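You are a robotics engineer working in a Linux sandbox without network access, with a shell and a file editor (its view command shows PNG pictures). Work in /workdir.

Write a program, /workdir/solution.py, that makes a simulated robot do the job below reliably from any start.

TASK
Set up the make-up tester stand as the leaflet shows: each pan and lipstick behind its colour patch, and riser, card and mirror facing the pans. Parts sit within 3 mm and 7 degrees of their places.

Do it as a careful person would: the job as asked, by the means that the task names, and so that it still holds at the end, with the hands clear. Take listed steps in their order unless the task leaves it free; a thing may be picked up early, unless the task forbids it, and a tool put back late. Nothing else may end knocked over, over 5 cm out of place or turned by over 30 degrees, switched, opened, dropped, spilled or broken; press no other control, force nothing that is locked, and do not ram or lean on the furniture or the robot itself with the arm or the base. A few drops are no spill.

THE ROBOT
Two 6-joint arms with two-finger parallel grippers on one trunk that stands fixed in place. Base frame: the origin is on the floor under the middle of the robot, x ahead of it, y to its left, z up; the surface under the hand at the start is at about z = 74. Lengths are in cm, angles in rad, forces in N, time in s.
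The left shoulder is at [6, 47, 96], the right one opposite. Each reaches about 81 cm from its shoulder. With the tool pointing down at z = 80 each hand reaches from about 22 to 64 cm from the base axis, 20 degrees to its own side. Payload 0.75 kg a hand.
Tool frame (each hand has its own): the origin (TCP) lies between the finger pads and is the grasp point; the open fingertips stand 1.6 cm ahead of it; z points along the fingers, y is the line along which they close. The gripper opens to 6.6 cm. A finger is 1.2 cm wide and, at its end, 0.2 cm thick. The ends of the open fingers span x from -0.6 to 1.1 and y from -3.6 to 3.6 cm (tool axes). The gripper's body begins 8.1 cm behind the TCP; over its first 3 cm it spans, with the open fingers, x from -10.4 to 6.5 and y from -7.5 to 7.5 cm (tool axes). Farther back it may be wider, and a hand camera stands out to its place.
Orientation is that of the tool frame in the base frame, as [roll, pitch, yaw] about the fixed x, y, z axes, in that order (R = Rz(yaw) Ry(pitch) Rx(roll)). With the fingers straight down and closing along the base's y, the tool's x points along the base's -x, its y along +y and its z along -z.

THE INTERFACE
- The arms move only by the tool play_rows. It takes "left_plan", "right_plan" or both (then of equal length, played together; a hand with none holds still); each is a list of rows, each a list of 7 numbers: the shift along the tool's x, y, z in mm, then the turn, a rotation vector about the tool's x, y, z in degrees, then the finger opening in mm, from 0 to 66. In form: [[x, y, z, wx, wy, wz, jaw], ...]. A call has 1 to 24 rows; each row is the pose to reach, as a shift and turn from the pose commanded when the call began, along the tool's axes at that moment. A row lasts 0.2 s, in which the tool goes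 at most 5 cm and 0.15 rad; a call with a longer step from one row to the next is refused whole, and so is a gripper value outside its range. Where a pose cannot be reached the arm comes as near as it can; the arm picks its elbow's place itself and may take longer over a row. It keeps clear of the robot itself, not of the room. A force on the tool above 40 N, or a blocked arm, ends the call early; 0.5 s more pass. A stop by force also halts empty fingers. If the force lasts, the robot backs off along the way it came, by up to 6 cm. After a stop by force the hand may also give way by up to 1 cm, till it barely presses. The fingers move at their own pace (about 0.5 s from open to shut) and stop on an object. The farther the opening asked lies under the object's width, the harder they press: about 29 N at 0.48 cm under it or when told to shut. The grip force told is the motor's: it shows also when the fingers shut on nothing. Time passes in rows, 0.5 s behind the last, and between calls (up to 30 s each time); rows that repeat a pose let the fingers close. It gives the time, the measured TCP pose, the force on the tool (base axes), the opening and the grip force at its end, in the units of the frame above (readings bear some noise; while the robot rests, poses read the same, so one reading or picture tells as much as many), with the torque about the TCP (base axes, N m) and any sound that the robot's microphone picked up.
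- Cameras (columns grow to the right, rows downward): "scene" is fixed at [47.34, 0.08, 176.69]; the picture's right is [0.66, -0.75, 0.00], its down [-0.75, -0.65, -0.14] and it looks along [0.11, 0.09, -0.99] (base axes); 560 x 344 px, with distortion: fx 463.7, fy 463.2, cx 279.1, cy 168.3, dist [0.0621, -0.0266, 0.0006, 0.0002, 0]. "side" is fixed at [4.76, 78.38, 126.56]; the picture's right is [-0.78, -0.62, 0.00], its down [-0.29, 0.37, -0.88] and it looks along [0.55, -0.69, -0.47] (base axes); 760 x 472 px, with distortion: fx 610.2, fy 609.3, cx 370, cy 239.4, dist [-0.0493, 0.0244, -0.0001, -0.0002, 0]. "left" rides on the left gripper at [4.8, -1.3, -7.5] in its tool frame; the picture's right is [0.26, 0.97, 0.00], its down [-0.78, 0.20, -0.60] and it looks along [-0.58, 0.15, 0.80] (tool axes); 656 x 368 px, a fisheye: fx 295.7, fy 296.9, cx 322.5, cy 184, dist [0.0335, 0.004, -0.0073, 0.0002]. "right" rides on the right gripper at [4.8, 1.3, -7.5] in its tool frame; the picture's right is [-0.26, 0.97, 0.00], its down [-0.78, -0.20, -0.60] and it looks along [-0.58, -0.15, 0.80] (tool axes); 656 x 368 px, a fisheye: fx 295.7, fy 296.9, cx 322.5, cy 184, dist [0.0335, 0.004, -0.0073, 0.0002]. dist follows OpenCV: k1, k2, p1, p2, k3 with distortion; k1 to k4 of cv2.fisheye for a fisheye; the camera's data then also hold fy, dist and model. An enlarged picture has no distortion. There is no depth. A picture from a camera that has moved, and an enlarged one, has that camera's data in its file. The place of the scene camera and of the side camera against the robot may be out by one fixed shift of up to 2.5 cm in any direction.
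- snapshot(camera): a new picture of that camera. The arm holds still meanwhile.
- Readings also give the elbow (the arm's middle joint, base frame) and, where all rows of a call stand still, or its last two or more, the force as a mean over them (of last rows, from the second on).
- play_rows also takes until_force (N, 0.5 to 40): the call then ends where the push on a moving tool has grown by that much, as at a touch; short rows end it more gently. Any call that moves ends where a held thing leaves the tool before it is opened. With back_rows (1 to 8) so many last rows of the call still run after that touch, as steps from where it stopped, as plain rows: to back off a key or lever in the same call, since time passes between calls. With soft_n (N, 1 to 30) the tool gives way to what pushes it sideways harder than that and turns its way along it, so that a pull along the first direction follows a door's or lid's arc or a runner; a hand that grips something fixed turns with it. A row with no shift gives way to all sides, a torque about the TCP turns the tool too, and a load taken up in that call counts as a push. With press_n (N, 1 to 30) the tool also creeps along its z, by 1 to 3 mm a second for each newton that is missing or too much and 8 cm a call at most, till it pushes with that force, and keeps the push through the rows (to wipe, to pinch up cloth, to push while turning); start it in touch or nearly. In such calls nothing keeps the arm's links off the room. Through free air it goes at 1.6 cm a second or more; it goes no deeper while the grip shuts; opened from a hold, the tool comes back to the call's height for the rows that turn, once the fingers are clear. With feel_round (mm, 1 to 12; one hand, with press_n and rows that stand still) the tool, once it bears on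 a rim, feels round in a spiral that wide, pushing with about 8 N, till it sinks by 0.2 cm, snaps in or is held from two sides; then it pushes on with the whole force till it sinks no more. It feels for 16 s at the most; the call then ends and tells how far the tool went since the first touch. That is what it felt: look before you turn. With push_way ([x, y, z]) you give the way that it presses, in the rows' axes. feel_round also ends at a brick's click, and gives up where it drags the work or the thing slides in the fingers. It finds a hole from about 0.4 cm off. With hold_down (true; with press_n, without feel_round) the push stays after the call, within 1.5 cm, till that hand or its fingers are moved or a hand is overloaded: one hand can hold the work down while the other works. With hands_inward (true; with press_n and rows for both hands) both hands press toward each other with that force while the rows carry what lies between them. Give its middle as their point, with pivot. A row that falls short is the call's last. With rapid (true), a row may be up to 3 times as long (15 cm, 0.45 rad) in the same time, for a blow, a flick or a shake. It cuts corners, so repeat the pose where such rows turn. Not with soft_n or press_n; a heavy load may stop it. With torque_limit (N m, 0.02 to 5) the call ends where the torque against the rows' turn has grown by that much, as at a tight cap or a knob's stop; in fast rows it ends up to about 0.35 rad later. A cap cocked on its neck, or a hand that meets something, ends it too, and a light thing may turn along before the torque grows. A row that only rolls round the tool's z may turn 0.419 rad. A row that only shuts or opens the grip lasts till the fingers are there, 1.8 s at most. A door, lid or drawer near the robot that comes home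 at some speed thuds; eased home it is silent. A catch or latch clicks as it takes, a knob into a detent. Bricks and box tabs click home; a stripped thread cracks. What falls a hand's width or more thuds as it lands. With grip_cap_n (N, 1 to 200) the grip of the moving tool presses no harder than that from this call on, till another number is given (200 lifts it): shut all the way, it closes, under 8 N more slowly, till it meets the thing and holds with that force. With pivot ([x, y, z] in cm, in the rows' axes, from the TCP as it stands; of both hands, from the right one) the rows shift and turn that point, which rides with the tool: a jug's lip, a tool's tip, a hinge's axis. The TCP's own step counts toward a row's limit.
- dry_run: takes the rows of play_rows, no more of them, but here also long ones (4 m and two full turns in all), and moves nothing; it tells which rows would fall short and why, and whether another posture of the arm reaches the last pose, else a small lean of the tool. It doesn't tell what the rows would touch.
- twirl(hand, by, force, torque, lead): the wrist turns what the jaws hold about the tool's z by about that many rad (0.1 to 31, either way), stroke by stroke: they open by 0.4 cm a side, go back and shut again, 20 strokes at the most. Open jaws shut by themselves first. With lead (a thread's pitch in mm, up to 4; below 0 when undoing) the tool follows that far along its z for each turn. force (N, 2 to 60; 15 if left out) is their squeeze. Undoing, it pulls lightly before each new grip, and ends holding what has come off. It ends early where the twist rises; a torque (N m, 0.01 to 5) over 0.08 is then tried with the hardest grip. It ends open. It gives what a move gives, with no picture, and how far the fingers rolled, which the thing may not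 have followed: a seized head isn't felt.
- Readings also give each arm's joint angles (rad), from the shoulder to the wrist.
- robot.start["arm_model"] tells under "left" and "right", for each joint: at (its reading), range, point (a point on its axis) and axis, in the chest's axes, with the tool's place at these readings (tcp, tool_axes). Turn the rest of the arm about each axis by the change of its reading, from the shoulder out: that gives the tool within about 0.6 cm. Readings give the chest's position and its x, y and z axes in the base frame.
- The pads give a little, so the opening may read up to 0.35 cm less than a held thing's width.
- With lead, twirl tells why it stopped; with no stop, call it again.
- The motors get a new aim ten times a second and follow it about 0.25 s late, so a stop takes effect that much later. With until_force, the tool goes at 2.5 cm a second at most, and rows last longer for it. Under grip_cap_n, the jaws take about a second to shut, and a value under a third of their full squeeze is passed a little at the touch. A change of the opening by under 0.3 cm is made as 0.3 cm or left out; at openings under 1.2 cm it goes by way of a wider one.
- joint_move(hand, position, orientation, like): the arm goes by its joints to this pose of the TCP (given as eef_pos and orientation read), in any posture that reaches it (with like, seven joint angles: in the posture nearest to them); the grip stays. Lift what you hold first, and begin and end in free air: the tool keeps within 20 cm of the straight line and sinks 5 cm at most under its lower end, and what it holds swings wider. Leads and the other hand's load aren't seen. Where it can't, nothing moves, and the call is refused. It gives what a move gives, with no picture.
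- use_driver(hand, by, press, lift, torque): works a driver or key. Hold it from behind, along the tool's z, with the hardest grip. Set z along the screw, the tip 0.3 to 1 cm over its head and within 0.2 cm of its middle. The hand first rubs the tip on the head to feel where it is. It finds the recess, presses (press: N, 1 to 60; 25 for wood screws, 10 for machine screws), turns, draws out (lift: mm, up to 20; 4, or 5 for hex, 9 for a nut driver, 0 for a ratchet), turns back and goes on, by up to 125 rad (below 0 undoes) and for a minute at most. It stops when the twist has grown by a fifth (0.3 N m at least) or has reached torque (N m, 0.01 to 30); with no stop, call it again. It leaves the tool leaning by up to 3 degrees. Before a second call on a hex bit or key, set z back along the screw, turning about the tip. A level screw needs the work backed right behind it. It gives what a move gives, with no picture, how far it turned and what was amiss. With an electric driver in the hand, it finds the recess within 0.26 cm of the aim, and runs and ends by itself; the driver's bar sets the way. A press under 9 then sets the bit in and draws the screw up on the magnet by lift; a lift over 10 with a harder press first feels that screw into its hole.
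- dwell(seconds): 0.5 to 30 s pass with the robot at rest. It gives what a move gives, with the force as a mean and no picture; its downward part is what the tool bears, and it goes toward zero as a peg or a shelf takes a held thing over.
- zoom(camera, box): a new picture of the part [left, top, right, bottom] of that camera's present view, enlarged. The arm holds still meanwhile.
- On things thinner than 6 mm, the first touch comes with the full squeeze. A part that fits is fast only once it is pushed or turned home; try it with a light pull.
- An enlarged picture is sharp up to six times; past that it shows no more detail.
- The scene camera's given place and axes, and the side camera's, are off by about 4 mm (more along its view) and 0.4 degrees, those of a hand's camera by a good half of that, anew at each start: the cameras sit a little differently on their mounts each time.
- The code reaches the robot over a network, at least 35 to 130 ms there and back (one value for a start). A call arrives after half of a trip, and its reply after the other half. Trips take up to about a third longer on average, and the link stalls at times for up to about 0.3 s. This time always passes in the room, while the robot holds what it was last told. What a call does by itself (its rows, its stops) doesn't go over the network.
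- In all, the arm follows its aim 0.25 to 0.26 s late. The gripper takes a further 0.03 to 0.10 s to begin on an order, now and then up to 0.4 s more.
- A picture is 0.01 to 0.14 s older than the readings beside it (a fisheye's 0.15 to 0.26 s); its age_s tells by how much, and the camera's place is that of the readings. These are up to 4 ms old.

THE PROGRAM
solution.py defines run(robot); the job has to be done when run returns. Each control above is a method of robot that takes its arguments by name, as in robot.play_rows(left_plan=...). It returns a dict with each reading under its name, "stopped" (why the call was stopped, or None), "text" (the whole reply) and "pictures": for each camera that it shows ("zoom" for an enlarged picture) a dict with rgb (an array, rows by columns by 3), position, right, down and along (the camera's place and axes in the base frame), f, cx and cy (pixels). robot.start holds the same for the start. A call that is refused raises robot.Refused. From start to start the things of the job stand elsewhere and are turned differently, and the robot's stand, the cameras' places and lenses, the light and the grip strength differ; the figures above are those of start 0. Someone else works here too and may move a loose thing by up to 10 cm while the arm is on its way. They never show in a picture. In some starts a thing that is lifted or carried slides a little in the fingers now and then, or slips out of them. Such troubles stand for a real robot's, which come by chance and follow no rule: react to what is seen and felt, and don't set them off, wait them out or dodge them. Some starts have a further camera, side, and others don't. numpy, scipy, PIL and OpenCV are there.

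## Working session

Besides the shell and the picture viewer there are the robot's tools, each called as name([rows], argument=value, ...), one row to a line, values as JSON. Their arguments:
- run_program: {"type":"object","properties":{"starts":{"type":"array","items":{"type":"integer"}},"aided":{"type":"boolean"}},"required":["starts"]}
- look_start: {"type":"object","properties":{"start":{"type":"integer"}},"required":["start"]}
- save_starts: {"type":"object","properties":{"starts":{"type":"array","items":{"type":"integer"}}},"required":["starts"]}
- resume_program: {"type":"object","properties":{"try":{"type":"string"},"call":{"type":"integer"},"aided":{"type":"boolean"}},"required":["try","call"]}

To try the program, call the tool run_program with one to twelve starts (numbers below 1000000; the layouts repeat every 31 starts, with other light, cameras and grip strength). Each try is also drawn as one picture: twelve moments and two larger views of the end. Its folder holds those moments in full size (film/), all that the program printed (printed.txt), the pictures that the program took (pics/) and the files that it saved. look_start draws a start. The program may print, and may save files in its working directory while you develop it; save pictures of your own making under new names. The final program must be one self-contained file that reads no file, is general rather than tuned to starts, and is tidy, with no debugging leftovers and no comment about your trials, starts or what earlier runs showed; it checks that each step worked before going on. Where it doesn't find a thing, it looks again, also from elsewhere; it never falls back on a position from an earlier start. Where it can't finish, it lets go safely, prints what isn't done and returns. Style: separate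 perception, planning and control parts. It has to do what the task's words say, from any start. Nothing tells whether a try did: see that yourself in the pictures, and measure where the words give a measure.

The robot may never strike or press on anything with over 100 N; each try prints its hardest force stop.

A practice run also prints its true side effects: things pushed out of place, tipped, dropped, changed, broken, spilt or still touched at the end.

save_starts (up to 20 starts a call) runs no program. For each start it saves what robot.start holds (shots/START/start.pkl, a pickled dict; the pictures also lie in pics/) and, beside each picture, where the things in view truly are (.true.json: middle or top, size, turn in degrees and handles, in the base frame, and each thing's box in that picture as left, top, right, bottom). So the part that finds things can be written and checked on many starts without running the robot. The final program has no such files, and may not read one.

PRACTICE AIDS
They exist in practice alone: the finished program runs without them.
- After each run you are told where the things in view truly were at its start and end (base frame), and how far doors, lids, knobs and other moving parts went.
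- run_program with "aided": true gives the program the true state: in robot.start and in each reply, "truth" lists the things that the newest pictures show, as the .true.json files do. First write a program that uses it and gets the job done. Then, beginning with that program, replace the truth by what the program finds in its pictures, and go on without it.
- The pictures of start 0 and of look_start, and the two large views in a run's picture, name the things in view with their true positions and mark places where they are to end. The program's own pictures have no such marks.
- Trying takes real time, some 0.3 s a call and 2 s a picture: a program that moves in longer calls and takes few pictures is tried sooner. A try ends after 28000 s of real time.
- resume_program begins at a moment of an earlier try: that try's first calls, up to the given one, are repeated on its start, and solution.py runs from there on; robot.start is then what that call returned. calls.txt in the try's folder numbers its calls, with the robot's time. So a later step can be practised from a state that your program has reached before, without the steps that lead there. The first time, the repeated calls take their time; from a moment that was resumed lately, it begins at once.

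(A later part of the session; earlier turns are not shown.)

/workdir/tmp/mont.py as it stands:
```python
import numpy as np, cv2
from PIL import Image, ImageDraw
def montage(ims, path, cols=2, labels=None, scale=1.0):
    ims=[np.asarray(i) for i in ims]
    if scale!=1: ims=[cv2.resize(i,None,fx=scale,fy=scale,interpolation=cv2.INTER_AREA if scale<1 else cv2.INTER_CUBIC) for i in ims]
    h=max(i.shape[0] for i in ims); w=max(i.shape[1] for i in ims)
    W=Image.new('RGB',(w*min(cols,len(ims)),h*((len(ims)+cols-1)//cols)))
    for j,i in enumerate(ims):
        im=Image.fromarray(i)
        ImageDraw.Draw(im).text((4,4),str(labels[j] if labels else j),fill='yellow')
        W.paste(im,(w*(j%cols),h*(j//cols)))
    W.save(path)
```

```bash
    """Finds a part that may be off by play, given in its own axes, in views whose poses are known."""
    fit = Fit(part.shape, part.pose, play)
    fit_shapes(views, [fit], [TABLE, *others], searches=(22, 12, 6, 3, 3))
    if fit.good:
        part.put(fit.pose, part.parent)
    return fit


def play_in_fingers(part):
    """How far a held part may have slid since it was last seen, in its own axes."""
    return moved_spread(spread(0.2, 0.04, 0.2, 0.7, 3, 0.7), inverse(part.offset) @ shifted(*FINGERTIP))


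E
cat > src/p50_planning.py <<'E'
# ---------------------------------------------------------------------------
# Planning
# ---------------------------------------------------------------------------

STANDOFF, HOVER = 6.0, 2.0
GRASP_ROOM, RELEASE_ROOM = 2.0, 0.7
BLOCKED = 100.0


def room_bodies(scene, without=()):
    wall = [] if scene.leaflet.pose is None else [(WALL, scene.leaflet.pose)]
    return [TABLE, TRUNK, *wall, *scene.bodies(without)]


class Obstacles:
    """Bodies to keep clear of."""

    def __init__(self, bodies):
        self.bodies = bodies
        self.middles = np.array([carry(pose, shape.middle) for shape, pose in bodies])
        self.radii = np.array([shape.radius for shape, _ in bodies])

    def crowding(self, shape, pose, least, ample):
        """A cost for each body that comes nearer to the shape than ample; BLOCKED if nearer than least."""
        near = length(self.middles - carry(pose, shape.middle)) < self.radii + shape.radius + ample
        gaps = np.array([gap_between(shape, pose, *self.bodies[index], ample) for index in np.flatnonzero(near)])
        return (((ample - gaps) / (ample - least)) ** 2 + BLOCKED * (gaps < least)).sum()

    def hand_cost(self, arm, tool, opening, finger_room=(0.02, 0.7)):
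        return (self.crowding(finger_shape(round(opening, 1)), tool, *finger_room)
                + self.crowding(palm_shape(arm.chain.side), tool, 0.4, 2.5))

    def arm_cost(self, arm, joints, opening, finger_room=(0.02, 0.7)):
        forearm, tool = arm.calibration.frames(joints)
        return self.hand_cost(arm, tool, opening, finger_room) + self.crowding(FOREARM, forearm, 1, 3)


def strain(arm, tools):
    """A cost of coming near the joints' limits at these poses of the tool; BLOCKED if one is out of reach."""
    room = math.inf
    for tool in tools:
        room = min(room, arm.chain.room(arm.calibration.solve(tool)))
        if room < 0:
            return BLOCKED
    return 8 * max(0.35 - room, 0) ** 2


class Stop:
    """An arm picks a part up from a seat, or sets it down there."""

    def __init__(self, arm, grasp, seat, picking, obstacles):
        self.arm, self.grasp, self.seat, self.obstacles = arm, grasp, seat, obstacles
        self.opening = min(grasp.width + (GRASP_ROOM if picking else RELEASE_ROOM), 6.6)
        tool = seat.pose @ grasp.pose
        self.tools = [tool, shifted(z=seat.depth + HOVER) @ tool, tool @ shifted(z=-STANDOFF)]
        self.strain = strain(arm, self.tools)

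    @functools.cached_property
    def cost(self):
        cost = self.strain
        for tool, opening, weight in zip(self.tools, (self.opening, self.grasp.width, self.opening), (1, 0.5, 0.5)):
            if cost < BLOCKED:
                crowding = self.obstacles.arm_cost(self.arm, self.arm.calibration.solve(tool), opening)
                cost += crowding if crowding >= BLOCKED else weight * crowding
        return cost


def stops(arms, part, seat, picking, obstacles):
    """For each arm and grasp, the stops within reach: one for each turn after which the part looks the same."""
    seats = [seat.turned(turn) for turn in part.turns]
    every = {(arm, grasp): [Stop(arm, grasp, one, picking, obstacles) for one in seats]
             for arm in arms for grasp in part.grasps}
    return {key: [stop for stop in options if stop.strain < BLOCKED] for key, options in every.items()}


def cheapest(options, trials=60):
    """The cost and the steps of the cheapest of options, which lists (fixed cost, steps); BLOCKED and None if none is free."""
    best, best_cost = None, BLOCKED
    for bound, fixed, steps in sorted(((fixed + sum(step.strain for step in steps), fixed, steps)
                                       for fixed, steps in options), key=lambda entry: entry[0]):
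        trials -= best is not None
        if bound >= best_cost or trials < 0:
            break
        cost = fixed
        for step in steps:
            cost += step.cost if cost < best_cost else 0
        if cost < best_cost:
            best, best_cost = steps, cost
    return best_cost, best


def direct_leg(picks, places, trials=60):
    """The best pick and place with the same arm and grasp."""
    return cheapest([(grasp.cost, (pick, place)) for arm, grasp in picks
                     for pick in picks[arm, grasp] for place in places[arm, grasp]], trials)


def free_stops(options):
    """The best free stop of each arm and grasp."""
    best = (cheapest([(0, (stop,)) for stop in some], 2)[1] for some in options.values())
    return [steps[0] for steps in best if steps]


def table_leg(scene, part, arms, picks, places, obstacles):
    """The best pick and place that leave the part on the table where it can be taken straight to its place."""
    def reachers(options):
        return {arm for (arm, _), some in options.items() if some}

    def remoteness(spot):
        return 0.1 * length(spot - part.pose[:2, 3]) + sum(
            min((max(length(spot - arm.chain.shoulder[:2]) - 50, 0) ** 2 / 20 for arm in reachers(options)), default=0)
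            for options in (picks, places))

    table = ConvexHull(scene.trodden).equations
    spots = [spot for spot in np.mgrid[24:84:2.5, -36:60:2.5].reshape(2, -1).T
             if (table[:, :2] @ spot + table[:, 2]).max() < -1.5]
    spots = (spot for spot in sorted(spots, key=remoteness)
             if obstacles.crowding(SPOT, standing(*spot, 0), 0.1, 0.2) == 0)
    best_cost, best = BLOCKED, None
    for count, spot in enumerate(itertools.islice(spots, 12)):
        for yaw in range(count * 20 % 45, part.period, 45):
            seat = Seat(None, standing(*spot, yaw))
            if obstacles.crowding(part.shape, seat.pose @ shifted(z=0.6), 0.3, 0.5) == 0:
                first, leg = direct_leg(picks, stops(reachers(picks) | reachers(places), part, seat, False, obstacles), 5)
                second = direct_leg(stops(reachers(picks) | reachers(places), part, seat, True, obstacles), places, 5)[0] if leg else 0
                if first + second < best_cost:
                    best_cost, best = first + second, leg
        if best_cost < 1.5 + 0.5 * count:
            break
    return best_cost, best


class Meeting:
    """The arm of one stop hands a part over to that of another, which takes it turned about its axis by turn."""
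    strain = 0.0

    def __init__(self, give, take, turn, poses, strains):
        self.give, self.take, self.turn, self.poses, self.strains = give, take, turn, poses, strains
        self.pose = None

    @functools.cached_property
    def cost(self):
        give, take = self.give, self.take
        cost = 0
        for back in (0, STANDOFF / 2):
            for staying, moving, frame in ((give, take, self.turn), (take, give, inverse(self.turn))):
                hand = Obstacles([(shape, staying.grasp.pose)
                                  for shape in (finger_shape(round(staying.grasp.width, 1)), palm_shape(staying.arm.chain.side))])
                tool = frame @ moving.grasp.pose @ shifted(z=-back)
                cost += hand.hand_cost(moving.arm, tool, moving.grasp.width + GRASP_ROOM, (0.5, 2.5))
                if cost >= BLOCKED:
                    return cost
        costs = (self.strains(give.arm, give.grasp, 0) + self.strains(take.arm, take.grasp, round(yaw_of(self.turn)))
                 + [lean_of(pose) / 60 for pose in self.poses])
        self.pose = self.poses[np.argmin(costs)]
        return cost / 2 + costs.min()


def passing_leg(part, picks, places):
    """The best pick by one arm, place by the other and meeting of the two."""
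    poses = [standing(*MEETING_AT[:2], yaw, MEETING_AT[2]) @ turned('x', nod) @ turned('y', sway) @ shifted(*-part.shape.middle)
             for yaw in range(0, 360, 30) for nod in (-35, 0, 35) for sway in (-35, 0, 35)]

    @functools.cache
    def strains(arm, grasp, yaw):
        tools = [pose @ turned('z', yaw) @ grasp.pose for pose in poses]
        return np.array([strain(arm, [tool, tool @ shifted(z=-STANDOFF - 2)]) + 0.1 * abs(arm.calibration.solve(tool)[3])
                         for tool in tools])

    return cheapest([(give.grasp.cost + take.grasp.cost + give.cost + take.cost - give.strain - take.strain, (give, take, Meeting(give, take, turn, poses, strains)))
                     for give, take in itertools.product(free_stops(picks), free_stops(places))
                     if give.arm is not take.arm for turn in part.turns[::2]], 150)


def plan(scene, part, arms):
    """The next steps for a part: a pick, a place and maybe a meeting between them. None if there is no way."""
    obstacles = Obstacles(room_bodies(scene, [part, *scene.load(part)]))
    picks, places = stops(arms, part, part.seat, True, obstacles), stops(arms, part, part.home, False, obstacles)
    cost, steps = direct_leg(picks, places)
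    if cost > 3.5:
        other_cost, other = passing_leg(part, picks, places) if part.stand else table_leg(scene, part, arms, picks, places, obstacles)
        if other_cost + 1.5 < cost:
            cost, steps = other_cost, other
    return cost, steps


def route(arm, goal, obstacles):
    """Postures that lead from where the arm is to the joints goal, raised and drawn back as far as is needed."""
    def aside(joints, rise, back):
        tool = arm.calibration.frames(joints)[1]
        inward = unit((arm.chain.shoulder - tool[:3, 3]) * (1, 1, 0))
        return np.clip(arm.calibration.solve(shifted(*back * inward + (0, 0, rise)) @ tool), *arm.chain.limits.T)

    def cost_at(joints):
        cost = obstacles.arm_cost(arm, joints, arm.width if arm.load else max(arm.width, arm.jaw), (0.1, 1.5))
        if arm.load:
            cost += obstacles.crowding(arm.load.shape, arm.calibration.frames(joints)[1] @ arm.load.offset, 0.2, 1.8)
        return cost

    best, best_cost = None, math.inf
    for rise, back in sorted(itertools.product((0, 3, 6, 10, 15, 21), (0, 5, 11)), key=sum):
        corners = [arm.joints, aside(arm.joints, rise, back), aside(goal, rise, back), goal] if rise + back else [arm.joints, goal]
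        cost = 0.04 * (rise + back)
        for joints in (start + share * (end - start) for start, end in zip(corners, corners[1:])
                       for share in np.linspace(0, 1, int(arm.chain.travel(start, end) / 2.5) + 2)[1:]):
            cost += max(cost_at(joints) - 0.2, 0) if cost < best_cost else 0
        if cost < best_cost:
            best, best_cost = corners[1:], cost
    return best


def viewing(arm, target, distance, slant):
    """The tool's pose from which its camera sees the target, looking down at it by slant from the plumb line."""
    ahead = np.subtract(target, arm.chain.shoulder)
    sight = turned('z', math.degrees(math.atan2(ahead[1], ahead[0]))) @ turned('y', 180 - slant)
    return shifted(*target) @ sight @ shifted(z=-distance) @ turned('y', 12) @ shifted(*-arm.mount[:3, 3])


E
python3 - <<'E'
p='/workdir/src/p20_parts.py'; s=open(p).read()
s=s.replace("FINGERTIP = np.array","SPOT = Shape([lathed('table', [(3.2, 0.5), (3.2, 4)], outlined=False)])\nFINGERTIP = np.array")
open(p,'w').write(s)
p='/workdir/src/p50_planning.py'; s=open(p).read()
s=s.replace("BLOCKED = 100.0","MEETING_AT = (40, 0, 99)\nBLOCKED = 100.0")
open(p,'w').write(s)
p='/workdir/src/p60_control.py'; s=open(p).read()
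s=s.replace('''        self.aim, self.ways, self.jaw, self.load = self.joints, np.zeros(6), 6.6, None
        self.mount = mount_from_fingers(robot.start['pictures'][name], self.chain.tool(self.joints), round(self.width, 1))
''','''        self.aim, self.ways, self.jaw = self.joints, np.zeros(6), 6.6
        self.load = self.grasp = None
        self.mount = mount_from_fingers(self.zoom(WIDE_BOX), self.chain.tool(self.joints), round(self.width, 1))
''')
a=s.index('    def bodies'); b=s.index('    def play')
s=s[:a]+'''    def bodies(self, loaded=True):
        """The forearm, the hand and, if loaded, what it holds."""
        forearm, tool = self.calibration.frames(self.joints)
        fingers = finger_shape(round(self.grasp.width if self.load else self.width, 1))
        bodies = [(FOREARM, forearm), (palm_shape(self.chain.side), tool), (fingers, tool)]
        return [*bodies, (self.load.shape, self.load.pose)] if self.load and loaded else bodies

    def zoom(self, box):
        return self.robot.zoom(camera=self.name, box=box)['pictures']['zoom']

    def view(self, points=None):
        """A new view from the hand's camera: a wide one, or one of these points."""
        self.calibration.move_to(self.joints)
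        camera = self.pose @ self.mount
        plain = self.robot.start['pictures'][self.name]
        view = View(self.zoom(WIDE_BOX if points is None else box_around(plain, carry(inverse(camera), points))))
        view.pose = camera
        return view

'''+s[b:]
s=s.replace('''        """Commands these postures in turn. Gives why the robot stopped early, or None."""''','''        """Commands these postures in turn."""''')
s=s.replace('''                self.band.blur(2)
                return reply['stopped']
        return None
''','''                self.band.blur(2)
            if self.load and self.jaw == 0 and self.width < 0.4 * self.grasp.width:
                part, self.load = self.load, None
                part.put(None)
                raise Trouble(f'the {part.name} slipped out of the fingers')
            if reply['stopped']:
                raise Trouble(f"the {self.name} arm was stopped: {reply['stopped']}")
''')
s=s.replace('''        stopped = self.play(aims + aims[-1:])
        if free and not stopped:''','''        self.play(aims + aims[-1:])
        if free:''').replace("        return stopped\n","").replace("return self.follow(","self.follow(").replace("return self.play(","self.play(")
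s=s.replace('''def eased''','''class Trouble(Exception):
    """A step did not work out."""


def eased''')
open(p,'w').write(s)
E
cat > src/p70_job.py <<'E'
# ---------------------------------------------------------------------------
# The job
# ---------------------------------------------------------------------------

# Places on the table to look at, each with the slant of the look.
LOOKOUTS = [(44, 34, 12), (44, -6, 12), (56, -13, 35), (57, 36, 28), (40, 14, 12), (50, -16, 20), (48, 44, 25),
            (38, -14, 5), (36, 28, 5), (62, -4, 40), (52, 2, 30), (64, 44, 38), (64, -22, 42)]
ABOVE_MOUTH = 0.35


class Job:
    def __init__(self, robot):
        self.robot, self.scene = robot, Scene()
        self.arms = [Arm(robot, name) for name in ('left', 'right')]

    def other(self, arm):
        return self.arms[arm is self.arms[0]]

    def travel(self, arm, tool):
        goal = np.clip(arm.calibration.solve(tool), *arm.chain.limits.T)
        arm.sweep(route(arm, goal, Obstacles(room_bodies(self.scene) + self.other(arm).bodies())))

    def park(self, arm):
        """Takes the arm aside, to where its camera can watch the base."""
        eye = np.array([31, -40 * arm.chain.side, 108])
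        x, y, z = carry(self.scene.base.pose, (0, 0, 4)) - eye
        sight = turned('z', math.degrees(math.atan2(y, x))) @ turned('y', math.degrees(math.atan2(math.hypot(x, y), z)))
        tool = shifted(*eye) @ sight @ turned('y', 15) @ shifted(*-arm.mount[:3, 3])
        if length(six_of(inverse(arm.pose) @ tool) * (1, 1, 1, 40, 40, 40)) > 4:
            self.travel(arm, tool)

    def look(self, arm, points=None, searches=(14, 8, 4, 3)):
        view = arm.view(points)
        return view, align(view, arm, self.scene, self.other(arm).bodies(), searches)

    def look_at_load(self, arm, twice):
        """Finds the part in the arm's fingers; twice adds the other hand's view."""
        part, views = arm.load, [self.look(arm)[0]]
        if twice:
            around = np.array(list(itertools.product((-7, 7), (-7, 7), (-3, 7)))) + part.pose[:3, 3]
            views.append(self.look(self.other(arm), around, (24, 12, 6, 3, 3))[0])
        return fit_part(views, part, play_in_fingers(part), [*self.scene.bodies(), *arm.bodies(loaded=False)])

    def survey(self):
        """Finds the base, calibrates both arms on it and finds all other things."""
        scene = self.scene
        for arm in self.arms:
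            arm.sweep([arm.chain.solve(shifted(20, -58 * arm.chain.side, 102) @ turned('y', 180))])
        plain = self.robot.start['pictures']['scene']
        box = box_around(plain, carry(inverse(camera_pose(plain)), np.clip(WORK_AREA, (36, -10, 0), (74, 44, 200))))
        view = View(self.robot.zoom(camera='scene', box=box)['pictures']['zoom'])
        play = moved_spread(spread(z=1.5, rx=0.3, ry=0.3), inverse(view.pose) @ shifted(*WORK_AREA.mean(0)))
        for thing in (scene.base, scene.leaflet):
            if fit := search(view, scene, thing, camera_spread=play if thing is scene.base else None):
                scene.settle(thing, fit.pose)
        for arm, slants in zip(self.arms, ((22, 10, 35), (48, 55, 42))):
            for slant in slants:
                target = (52, 15, TABLE_Z) if scene.base.pose is None else scene.base.pose[:3, 3]
                self.travel(arm, viewing(arm, target, 34, slant))
                view = arm.view()
                if anchor(view, arm, scene):
                    align(view, arm, scene)
                    break
            else:
                raise Trouble('the base was not found')
            self.park(arm)
        self.find_missing()

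    def find_missing(self):
        """Looks at one place of the table after the other till all things are found."""
        for x, y, slant in LOOKOUTS:
            if not self.scene.missing:
                break
            arm = self.arms[y < 5]
            self.park(self.other(arm))
            self.travel(arm, viewing(arm, (x, y, TABLE_Z), 32, slant))
            view, _ = self.look(arm, searches=(24, 14, 8, 4, 3))
            search_all(view, self.scene, riders_of(arm))

    def locate(self, arm, part, doubt):
        """Looks at a part that the arm is about to take."""
        holder = part.parent if isinstance(part.parent, Arm) else None
        if holder is None:
            part.root.doubt = max(part.root.doubt, doubt * (part.root is not self.scene.base))
        view, fits = self.look(arm)
        if holder:
            others = [*self.scene.bodies(), *arm.bodies(), *holder.bodies(loaded=False)]
            fits[part] = fit_part([view], part, spread(doubt, doubt, doubt, 1.5, 1.5, 1.5), others)
        if not (part in fits and fits[part].good):
            if holder is None:
                part.root.put(None)
                search_all(view, self.scene, riders_of(arm))
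            raise Trouble(f'the {part.name} is not where it was')

    def take(self, arm, part, grasp):
        """Goes to the part and shuts the fingers on it."""
        opening = min(grasp.width + GRASP_ROOM, 6.6)
        arm.jaw = min(opening + 1, 6.6)
        for _ in range(3):
            self.travel(arm, part.pose @ grasp.pose @ shifted(z=-STANDOFF))
            self.locate(arm, part, 0.6)
            if length((inverse(arm.pose) @ part.pose @ grasp.pose)[:2, 3]) < 0.7:
                break
        arm.jaw = opening
        arm.home_in(part.pose @ grasp.pose @ shifted(z=-1.3), 0.3, 2)
        self.locate(arm, part, 0.3)
        arm.home_in(part.pose @ grasp.pose, 0.13)
        arm.set_jaw(0)
        if abs(arm.width + 0.07 - grasp.width) > 0.12 + 0.1 * grasp.width:
            arm.set_jaw(opening)
            arm.straight(arm.pose @ shifted(z=-STANDOFF))
            raise Trouble(f'the fingers missed the {part.name}')
        part.put(centred(part.pose, arm.pose, grasp), arm)
        arm.load, arm.grasp = part, grasp

    def pick(self, part, stop):
        self.park(self.other(stop.arm))
        part.offset = stop.seat.offset
        self.take(stop.arm, part, stop.grasp)
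        stop.arm.straight(shifted(z=stop.seat.depth + HOVER) @ stop.arm.pose)

    def hand_over(self, part, meeting):
        giver, taker = meeting.give.arm, meeting.take.arm
        self.travel(giver, meeting.pose @ inverse(part.offset))
        self.look_at_load(giver, False)
        part.offset = part.offset @ meeting.turn
        self.take(taker, part, meeting.take.grasp)
        giver.load = None
        giver.set_jaw(meeting.give.grasp.width + GRASP_ROOM)
        giver.straight(giver.pose @ shifted(z=-STANDOFF - 2))
        self.park(giver)

    def lower(self, arm, part, seat, aside):
        """Lines the held part up over the seat and lowers it. Tells whether it went in."""
        def tool_at(height):
            return shifted(z=height) @ seat.pose @ shifted(*aside) @ inverse(part.offset)

        def miss():
            return part.pose[:3, 3] - carry(seat.pose, (*aside, 0))

        for _ in range(4):
            arm.home_in(tool_at(seat.depth + ABOVE_MOUTH), 0.05 if seat.depth else 0.2, tip=part.offset[:3, 3])
            self.look_at_load(arm, seat.depth > 0)
            print('   miss', miss().round(2), round(lean_of(part.pose), 1))
            if seat.depth == 0 or length(miss()[:2]) < 0.07 and lean_of(part.pose) < 1.5:
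                break
        for height in ([seat.depth - 0.6] if seat.depth > 1 else []) + [-0.15]:
            arm.straight(tool_at(height), 0.4, free=False)
            print('   sunk', miss().round(2))
            if miss()[2] > max(height + 0.4, 0.3, 0.4 * seat.depth):
                return False
        self.look_at_load(arm, False)
        print('   seen', miss().round(2), round(lean_of(part.pose), 1))
        return miss()[2] < max(0.3, 0.4 * seat.depth)

    def set_down(self, part, stop):
        arm, seat = stop.arm, stop.seat
        self.travel(arm, shifted(z=seat.depth + HOVER) @ seat.pose @ inverse(part.offset))
        self.look_at_load(arm, False)
        for aside in [(0, 0), (0, 0), *circle(0.13, 4)]:
            if self.lower(arm, part, seat, aside):
                break
            arm.straight(shifted(z=seat.depth + 0.8) @ seat.pose @ inverse(part.offset))
        else:
            raise Trouble(f'the {part.name} did not go in')
        arm.load = None
        arm.set_jaw(stop.opening)
        part.put(seat.pose, seat.host)
        arm.straight(arm.pose @ shifted(z=-STANDOFF))
        if seat.host is part.home.host:
            part.done = True
            view, _ = self.look(arm)
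            fit = fit_part([view], part, spread(0.08, 0.08, 0.3, 2, 2, 2), [*self.scene.bodies([part]), *arm.bodies()])
            print('   left', (part.pose - seat.pose)[:3, 3].round(2), round(lean_of(part.pose), 1), f'{fit.share:.2f} {fit.fill:.2f}')
            part.put(seat.pose, seat.host)
            part.doubt = 0.1

    def install(self, part):
        for _ in range(4):
            try:
                self.find_missing()
                if part.pose is None or part.home.host.pose is None:
                    raise Trouble(f'the {part.name} was not found')
                cost, steps = plan(self.scene, part, self.arms)
                if steps is None:
                    print('no way', part.name)
                    return
                print(part.name, 'cost', round(cost, 2), [(s.arm.name, round(180 - lean_of(s.grasp.pose))) for s in steps[:2]], len(steps))
                self.pick(part, steps[0])
                for meeting in steps[2:]:
                    self.hand_over(part, meeting)
                self.set_down(part, steps[1])
            except Trouble as trouble:
                print('TROUBLE', trouble)
                if any(arm.load for arm in self.arms):
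                    raise
            if part.done:
                return


def centred(pose, tool, grasp):
    """Where a part at pose comes to lie when the fingers shut on it: their faces bring its own in line."""
    held = inverse(tool) @ pose
    meant = inverse(grasp.pose)
    point = carry(grasp.pose, FINGERTIP)
    error = vector_of(held[:3, :3] @ meant[:3, :3].T) * (0, 1, 0)
    rotation = rotation_of(error) @ meant[:3, :3]
    return tool @ rigid(rotation, carry(held, point) * (1, 0, 1) - rotation @ point)


def run(robot):
    job = Job(robot)
    job.survey()
    for part in job.scene.parts:
        job.install(part)
    for arm in job.arms:
        job.park(arm)
E
python3 - <<'E'
p='/workdir/src/p60_control.py'; s=open(p).read()
s=s.replace("def home_in(self, pose, within, tries=3):","def home_in(self, pose, within, tries=3, tip=FINGERTIP):").replace("carry(self.pose, FINGERTIP) - carry(pose, FINGERTIP)","carry(self.pose, tip) - carry(pose, tip)")
open(p,'w').write(s)
E
cat > tmp/dev.py <<'E'
from dbg import *
import sol,time,os
NAMES={'base':'white tester base','riser':'black lipstick riser','big brush':'big blusher brush','slim brush':'slim eyeshadow brush'}
def tname(n): return NAMES.get(n) or n.replace('rose','pink').replace(' pan',' eyeshadow pan').replace(' lipstick',' tester lipstick')
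def short(n): return n.replace(' lipstick','L').replace(' pan','P')
class Spy:
    def __init__(s,robot,n=0): s.r=robot; s.start=robot.start; s.Refused=robot.Refused; s.n=n
    def __getstate__(s): return {'n':s.n,'start':s.start}
    def __setstate__(s,d): s.__dict__.update(d)
    def __getattr__(s,k):
        if k.startswith('__') or k=='r': raise AttributeError(k)
        f=getattr(s.r,k)
        def g(**a):
            s.n+=1; r=f(**a)
            if k=='zoom': s.pic=dict(r['pictures']['zoom'])
            elif r['stopped']: print('  STOPPED',s.n,r['stopped'],'|',r['text'][:200])
            return r
        return g
def dump(name,obj):
    with open(name,'ab') as f: pickle.dump(obj,f)
def load(name):
    out=[]
    with open(name,'rb') as f:
        while True:
            try: out.append(pickle.load(f))
            except EOFError: return out
def hook(spy,save=True):
    old=sol.align; oldp=sol.fit_part; olds=sol.search_all; oldv=sol.View.__init__; oldi=sol.Job.install
    def init(self,p): oldv(self,p); self.n=spy.n
    sol.View.__init__=init
    def show(view,bodies,others,tag):
        if save: Image.fromarray(overlay(view,bodies,[TABLE,*others])).save(f'o{view.n:04d}{tag}.jpg',quality=88)
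    def align(view,arm,scene,others=(),*a,**k):
        before=arm.pose; t=time.time()
        fits=old(view,arm,scene,others,*a,**k)
        d=six_of(inverse(before)@arm.pose)
        print(f'  look {view.n} {arm.name[0]} {length(d[:3]):.2f}cm {np.degrees(length(d[3:])):.1f}d',' '.join(f"{short(t.name)}:{f.share:.1f}/{f.fill:.1f}/{f.seen}" for t,f in fits.items() if f.seen>=30 and (not f.good or t is scene.base)),f'{time.time()-t:.1f}s')
        dump('looks.pkl',dict(n=view.n,arm=arm.name,cam=view.pose,tool=arm.pose,width=arm.width,load=arm.load and (arm.load.name,arm.load.pose),fits={t.name:(f.pose,f.seen,f.share,f.fill) for t,f in fits.items()}))
        show(view,[(t.shape,f.pose) for t,f in fits.items()],[*arm.bodies(),*others],'')
        return fits
    def fit_part(views,part,play,others):
        before=part.pose; f=oldp(views,part,play,others); d=six_of(inverse(before)@f.pose)
        print(f'  part {[v.n for v in views]} {f.share:.2f}/{f.fill:.2f}/{f.seen}',d[:3].round(2),np.degrees(d[3:]).round(1))
        dump('looks.pkl',dict(part=part.name,ns=[v.n for v in views],pose=f.pose,before=before))
        for v in views: show(v,[(part.shape,f.pose)],others,'p')
        return f
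    def search_all(view,scene,riders=()):
        t=time.time(); m=scene.missing; olds(view,scene,riders); new=[x for x in m if x.pose is not None]
        print('  found',view.n,' '.join(f'{short(x.name)}({x.pose[0,3]:.1f},{x.pose[1,3]:.1f},{yaw_of(x.pose):.0f})' for x in new),f'{time.time()-t:.1f}s')
        show(view,scene.bodies(),[(s,view.pose@p) for s,p in riders],'s')
    def install(job,part):
        if not part.done:
            print('==',part.name,'call',spy.n,flush=True); pickle.dump(job,open(f'job{spy.n}.pkl','wb'))
        return oldi(job,part)
    sol.align=align; sol.fit_part=fit_part; sol.search_all=search_all; sol.Job.install=install
def resumed(robot,path):
    job=pickle.load(open(path,'rb')); spy=job.robot; spy.r=robot; spy.Refused=robot.Refused; hook(spy); return job
E
sed -i 's/im=np.uint8(255\*np.clip(view.image\/1.25,0,1)\*\*gamma)/im=np.uint8(255*np.clip(view.image\/1.25,0,1)**gamma)/' tmp/dbg.py
cat > tmp/mm.py <<'E'
import sys,glob
sys.path.insert(0,'/workdir/tmp')
from mont import *
d=glob.glob('/workdir/runs/%03d_start%s'%(int(sys.argv[1]),sys.argv[2]))[0]
ns=sys.argv[3:]
def path(n):
    k=n.rstrip('psr'); tag=n[len(k):]
    return f'{d}/pics/{int(k):03d}_zoom.png' if tag=='r' else f'{d}/o{int(k):04d}{tag}.jpg'
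ims=[np.asarray(Image.open(path(n)).convert('RGB')) for n in ns]
montage(ims,'/workdir/tmp/m.png',cols=3 if len(ns)!=4 else 2,labels=ns,scale=0.7 if len(ns)>2 else 1)
E
cat > solution.py <<'E'
import sys; sys.path.insert(0,'/workdir/tmp')
from dev import *
def run(robot):
    robot=Spy(robot); hook(robot); job=Job(robot); job.survey()
    pickle.dump(job,open('survey.pkl','wb')); print('missing',[t.name for t in job.scene.missing])
E
python3 build.py; cd tmp; python3 -c "import dev"
```

```text
(no output)
```

run_program(starts=[0,22], aided=true)

```text
start 0: the program ran to its end; ended at 72 s after 26 calls; force stops 0; side effects: none; picture: runs/015_start0/film.png
truly, at the start (base frame, cm): white tester base middle [54.0, 14.5, 76.1], turned -94.0 degrees; black lipstick riser middle [39.1, 9.6, 75.4], turned -94.0 degrees; blue eyeshadow pan middle [39.6, 33.1, 74.7], turned -70.0 degrees; grey eyeshadow pan middle [40.9, 28.2, 74.7], turned -74.0 degrees; brown eyeshadow pan middle [48.6, 30.8, 74.7], turned -81.0 degrees; pink eyeshadow pan middle [42.0, 39.2, 74.7], turned -69.0 degrees; orange eyeshadow pan middle [55.6, 31.0, 74.7], turned 11.0 degrees; green eyeshadow pan middle [55.1, 38.6, 74.7], turned 54.0 degrees; gold eyeshadow pan middle [61.3, 30.4, 74.7], turned 174.0 degrees; purple eyeshadow pan middle [65.0, 41.6, 74.7], turned -102.0 degrees; orange tester lipstick middle [38.9, -7.3, 77.7], turned -117.0 degrees; purple tester lipstick middle [39.6, -1.2, 77.7], turned -62.0 degrees; red tester lipstick middle [42.9, -7.1, 77.7], turned -68.0 degrees; pink tester lipstick middle [47.6, -10.5, 77.7], turned -108.0 degrees; big blusher brush middle [54.4, -10.2, 80.9], turned -72.0 degrees; slim eyeshadow brush middle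 [55.8, -14.5, 80.7], turned -72.0 degrees
truly, at the end (base frame, cm): white tester base middle [54.0, 14.5, 76.1], turned -94.0 degrees; black lipstick riser middle [39.1, 9.6, 75.4], turned -94.0 degrees; blue eyeshadow pan middle [39.6, 33.1, 74.7], turned -70.0 degrees; grey eyeshadow pan middle [40.9, 28.2, 74.7], turned -74.0 degrees; brown eyeshadow pan middle [48.6, 30.8, 74.7], turned -81.0 degrees; pink eyeshadow pan middle [42.0, 39.2, 74.7], turned -69.0 degrees; orange eyeshadow pan middle [55.6, 31.0, 74.7], turned 11.0 degrees; green eyeshadow pan middle [55.1, 38.6, 74.7], turned 54.0 degrees; gold eyeshadow pan middle [61.3, 30.4, 74.7], turned 174.0 degrees; purple eyeshadow pan middle [65.0, 41.6, 74.7], turned -102.0 degrees; orange tester lipstick middle [38.9, -7.3, 77.7], turned -117.0 degrees; purple tester lipstick middle [39.6, -1.2, 77.7], turned -62.0 degrees; red tester lipstick middle [42.9, -7.1, 77.7], turned -68.0 degrees; pink tester lipstick middle [47.6, -10.5, 77.7], turned -108.0 degrees; big blusher brush middle [54.4, -10.2, 80.9], turned -72.0 degrees; slim eyeshadow brush middle [55.8, -14.5, 80.7], turned -72.0 degrees
  look 9 l 0.14cm 0.3d base:0.9/1.0/574 0.1s
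  look 13 r 0.01cm 0.0d base:1.0/0.9/713 0.1s
  look 16 l 0.85cm 0.7d base:0.9/0.9/223 0.1s
  found 16 greenP(54.1,39.0,55) blueP(38.5,33.9,20) purpleP(64.2,42.0,-14) pinkP(40.8,39.8,110) brownP(47.4,31.0,1) orangeP(54.6,31.3,10) goldP(60.4,30.6,-7) riser(71.7,52.5,15) 2.2s
  look 19 r 0.22cm 0.6d base:0.8/0.9/432 orangeP:0.3/0.2/43 riser:0.1/0.0/169 0.3s
  found 19 holder(55.1,-15.7,-72) purpleL(38.5,-1.3,57) orangeL(37.9,-7.3,62) roseL(46.7,-10.6,73) 1.8s
  look 21 r 0.18cm 0.6d base:0.8/1.0/253 mirror:0.4/0.1/161 0.4s
  found 21 greyP(79.5,-30.1,14) redL(41.8,-7.3,21) 0.7s
  look 24 l 0.63cm 0.3d base:0.8/1.0/289 riser:0.0/0.4/50 0.2s
  found 24  0.1s
  look 26 l 0.23cm 0.6d base:0.8/0.9/665 greyP:0.0/0.5/112 mirror:0.3/0.7/148 0.5s
  found 26 foot(64.6,-15.8,83) 0.4s
missing []

start 22: the program ran to its end; ended at 58 s after 21 calls; force stops 0; side effects: none; picture: runs/015_start22/film.png
truly, at the start (base frame, cm): white tester base middle [57.0, 13.8, 76.1], turned -90.0 degrees; black lipstick riser middle [41.4, 10.3, 75.4], turned -79.0 degrees; blue eyeshadow pan middle [42.4, 30.9, 74.7], turned -94.0 degrees; grey eyeshadow pan middle [41.6, 41.2, 74.7], turned -103.0 degrees; brown eyeshadow pan middle [42.5, 25.7, 74.7], turned -43.0 degrees; pink eyeshadow pan middle [48.8, 29.8, 74.7], turned -84.0 degrees; orange eyeshadow pan middle [57.4, 29.3, 74.7], turned -99.0 degrees; green eyeshadow pan middle [57.3, 38.9, 74.7], turned -66.0 degrees; gold eyeshadow pan middle [62.0, 30.0, 74.7], turned -92.0 degrees; purple eyeshadow pan middle [67.0, 42.1, 74.7], turned -64.0 degrees; orange tester lipstick middle [40.9, -7.4, 77.7], turned 6.0 degrees; purple tester lipstick middle [50.9, -16.5, 77.7], turned 7.0 degrees; red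 tester lipstick middle [45.9, -7.6, 77.7], turned -95.0 degrees; pink tester lipstick middle [41.6, -3.2, 77.7], turned -76.0 degrees; big blusher brush middle [58.6, -9.0, 80.9], turned -103.0 degrees; slim eyeshadow brush middle [57.6, -13.4, 80.7], turned -103.0 degrees
truly, at the end (base frame, cm): white tester base middle [57.0, 13.8, 76.1], turned -90.0 degrees; black lipstick riser middle [41.4, 10.3, 75.4], turned -79.0 degrees; blue eyeshadow pan middle [42.4, 30.9, 74.7], turned -94.0 degrees; grey eyeshadow pan middle [41.6, 41.2, 74.7], turned -103.0 degrees; brown eyeshadow pan middle [42.5, 25.7, 74.7], turned -43.0 degrees; pink eyeshadow pan middle [48.8, 29.8, 74.7], turned -84.0 degrees; orange eyeshadow pan middle [57.4, 29.3, 74.7], turned -99.0 degrees; green eyeshadow pan middle [57.3, 38.9, 74.7], turned -66.0 degrees; gold eyeshadow pan middle [62.0, 30.0, 74.7], turned -92.0 degrees; purple eyeshadow pan middle [67.0, 42.1, 74.7], turned -64.0 degrees; orange tester lipstick middle [40.9, -7.4, 77.7], turned 6.0 degrees; purple tester lipstick middle [50.9, -16.5, 77.7], turned 7.0 degrees; red tester lipstick middle [45.9, -7.6, 77.7], turned -95.0 degrees; pink tester lipstick middle [41.6, -3.2, 77.7], turned -76.0 degrees; big blusher brush middle [58.6, -9.0, 80.9], turned -103.0 degrees; slim eyeshadow brush middle [57.6, -13.4, 80.7], turned -103.0 degrees
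  look 9 l 0.07cm 0.2d base:1.0/1.0/569 0.1s
  look 13 r 0.08cm 0.2d base:1.0/0.9/616 0.1s
  look 16 l 0.18cm 0.2d base:0.7/0.9/143 0.1s
  found 16 greenP(56.3,41.2,25) blueP(41.4,33.4,-3) purpleP(65.8,44.3,27) pinkP(47.7,32.0,5) brownP(41.5,28.2,48) orangeP(56.3,31.6,-9) goldP(60.9,32.2,-2) greyP(40.6,43.4,77) riser(40.3,12.9,-79) 2.3s
  look 19 r 0.05cm 0.3d base:0.7/0.9/459 0.3s
  found 19 holder(56.5,-12.6,-102) purpleL(50.0,-14.8,8) orangeL(39.8,-5.5,12) roseL(40.6,-1.2,17) 1.4s
  look 21 r 0.33cm 0.4d base:0.8/0.8/286 mirror:0.5/0.1/179 0.4s
  found 21 foot(68.4,-16.1,118) redL(44.8,-5.8,-5) 0.5s
missing []
```

```bash
cd /workdir; python3 tmp/mm.py 15 0 9 16s 19s 21s 24s 26s; cp tmp/m.png tmp/m1.png; python3 tmp/mm.py 15 22 19s 21s
```

```text
(no output)
```

View /workdir/tmp/m1.png

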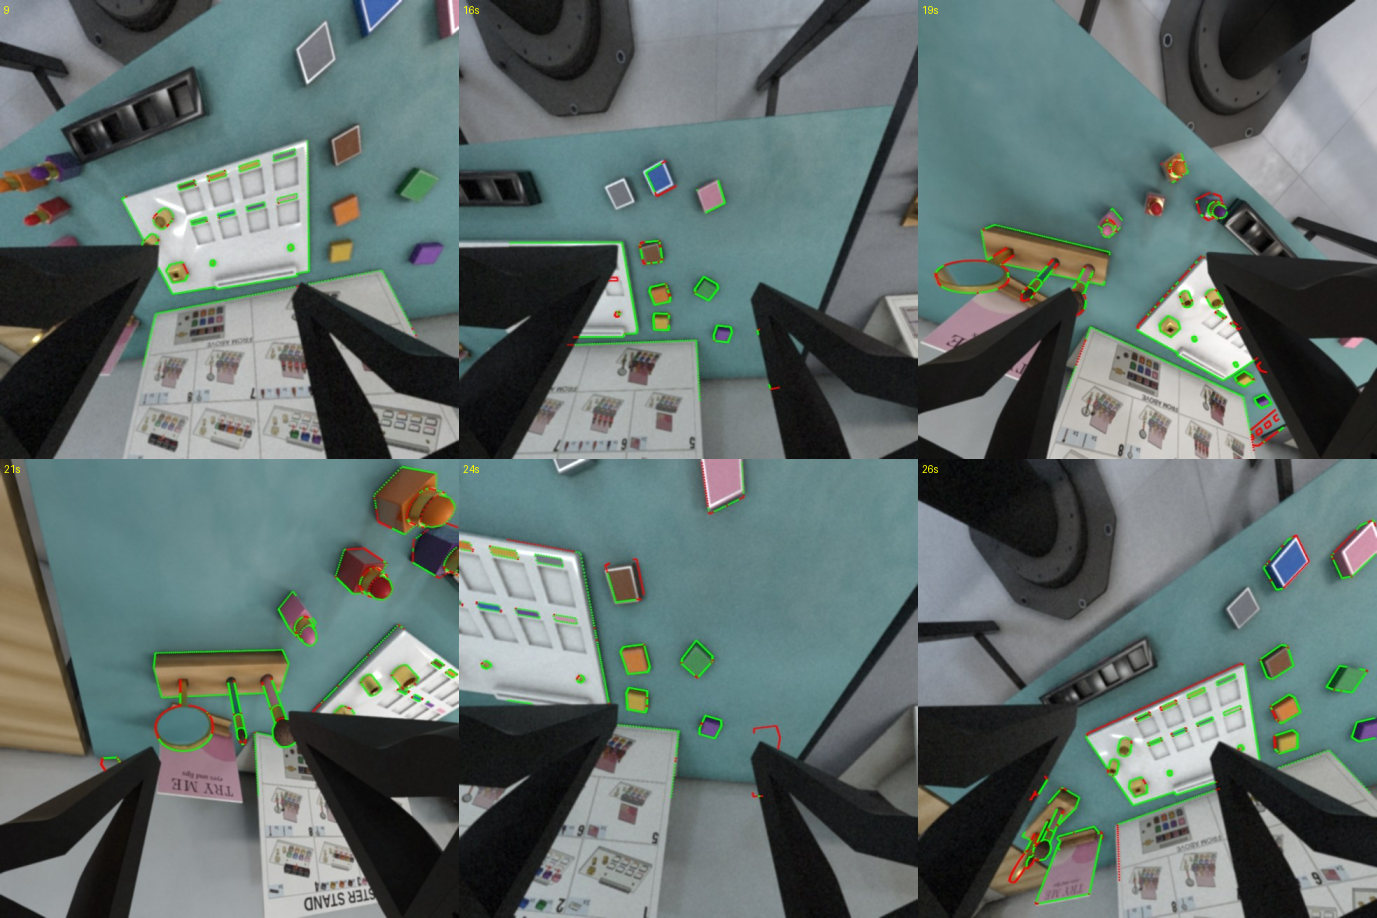

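```bash
cd /workdir; ls; wc -l src/*.py
```

```text
build.py
pics
runs
shots
solution.py
src
start0
tmp
   38 src/p00_head.py
  213 src/p10_geometry.py
  102 src/p20_parts.py
  161 src/p25_things.py
  235 src/p30_vision.py
   70 src/p35_survey.py
   68 src/p38_look.py
   69 src/p40_kinematics.py
   79 src/p45_calibration.py
  219 src/p50_planning.py
  127 src/p60_control.py
  217 src/p70_job.py
 1598 total
```

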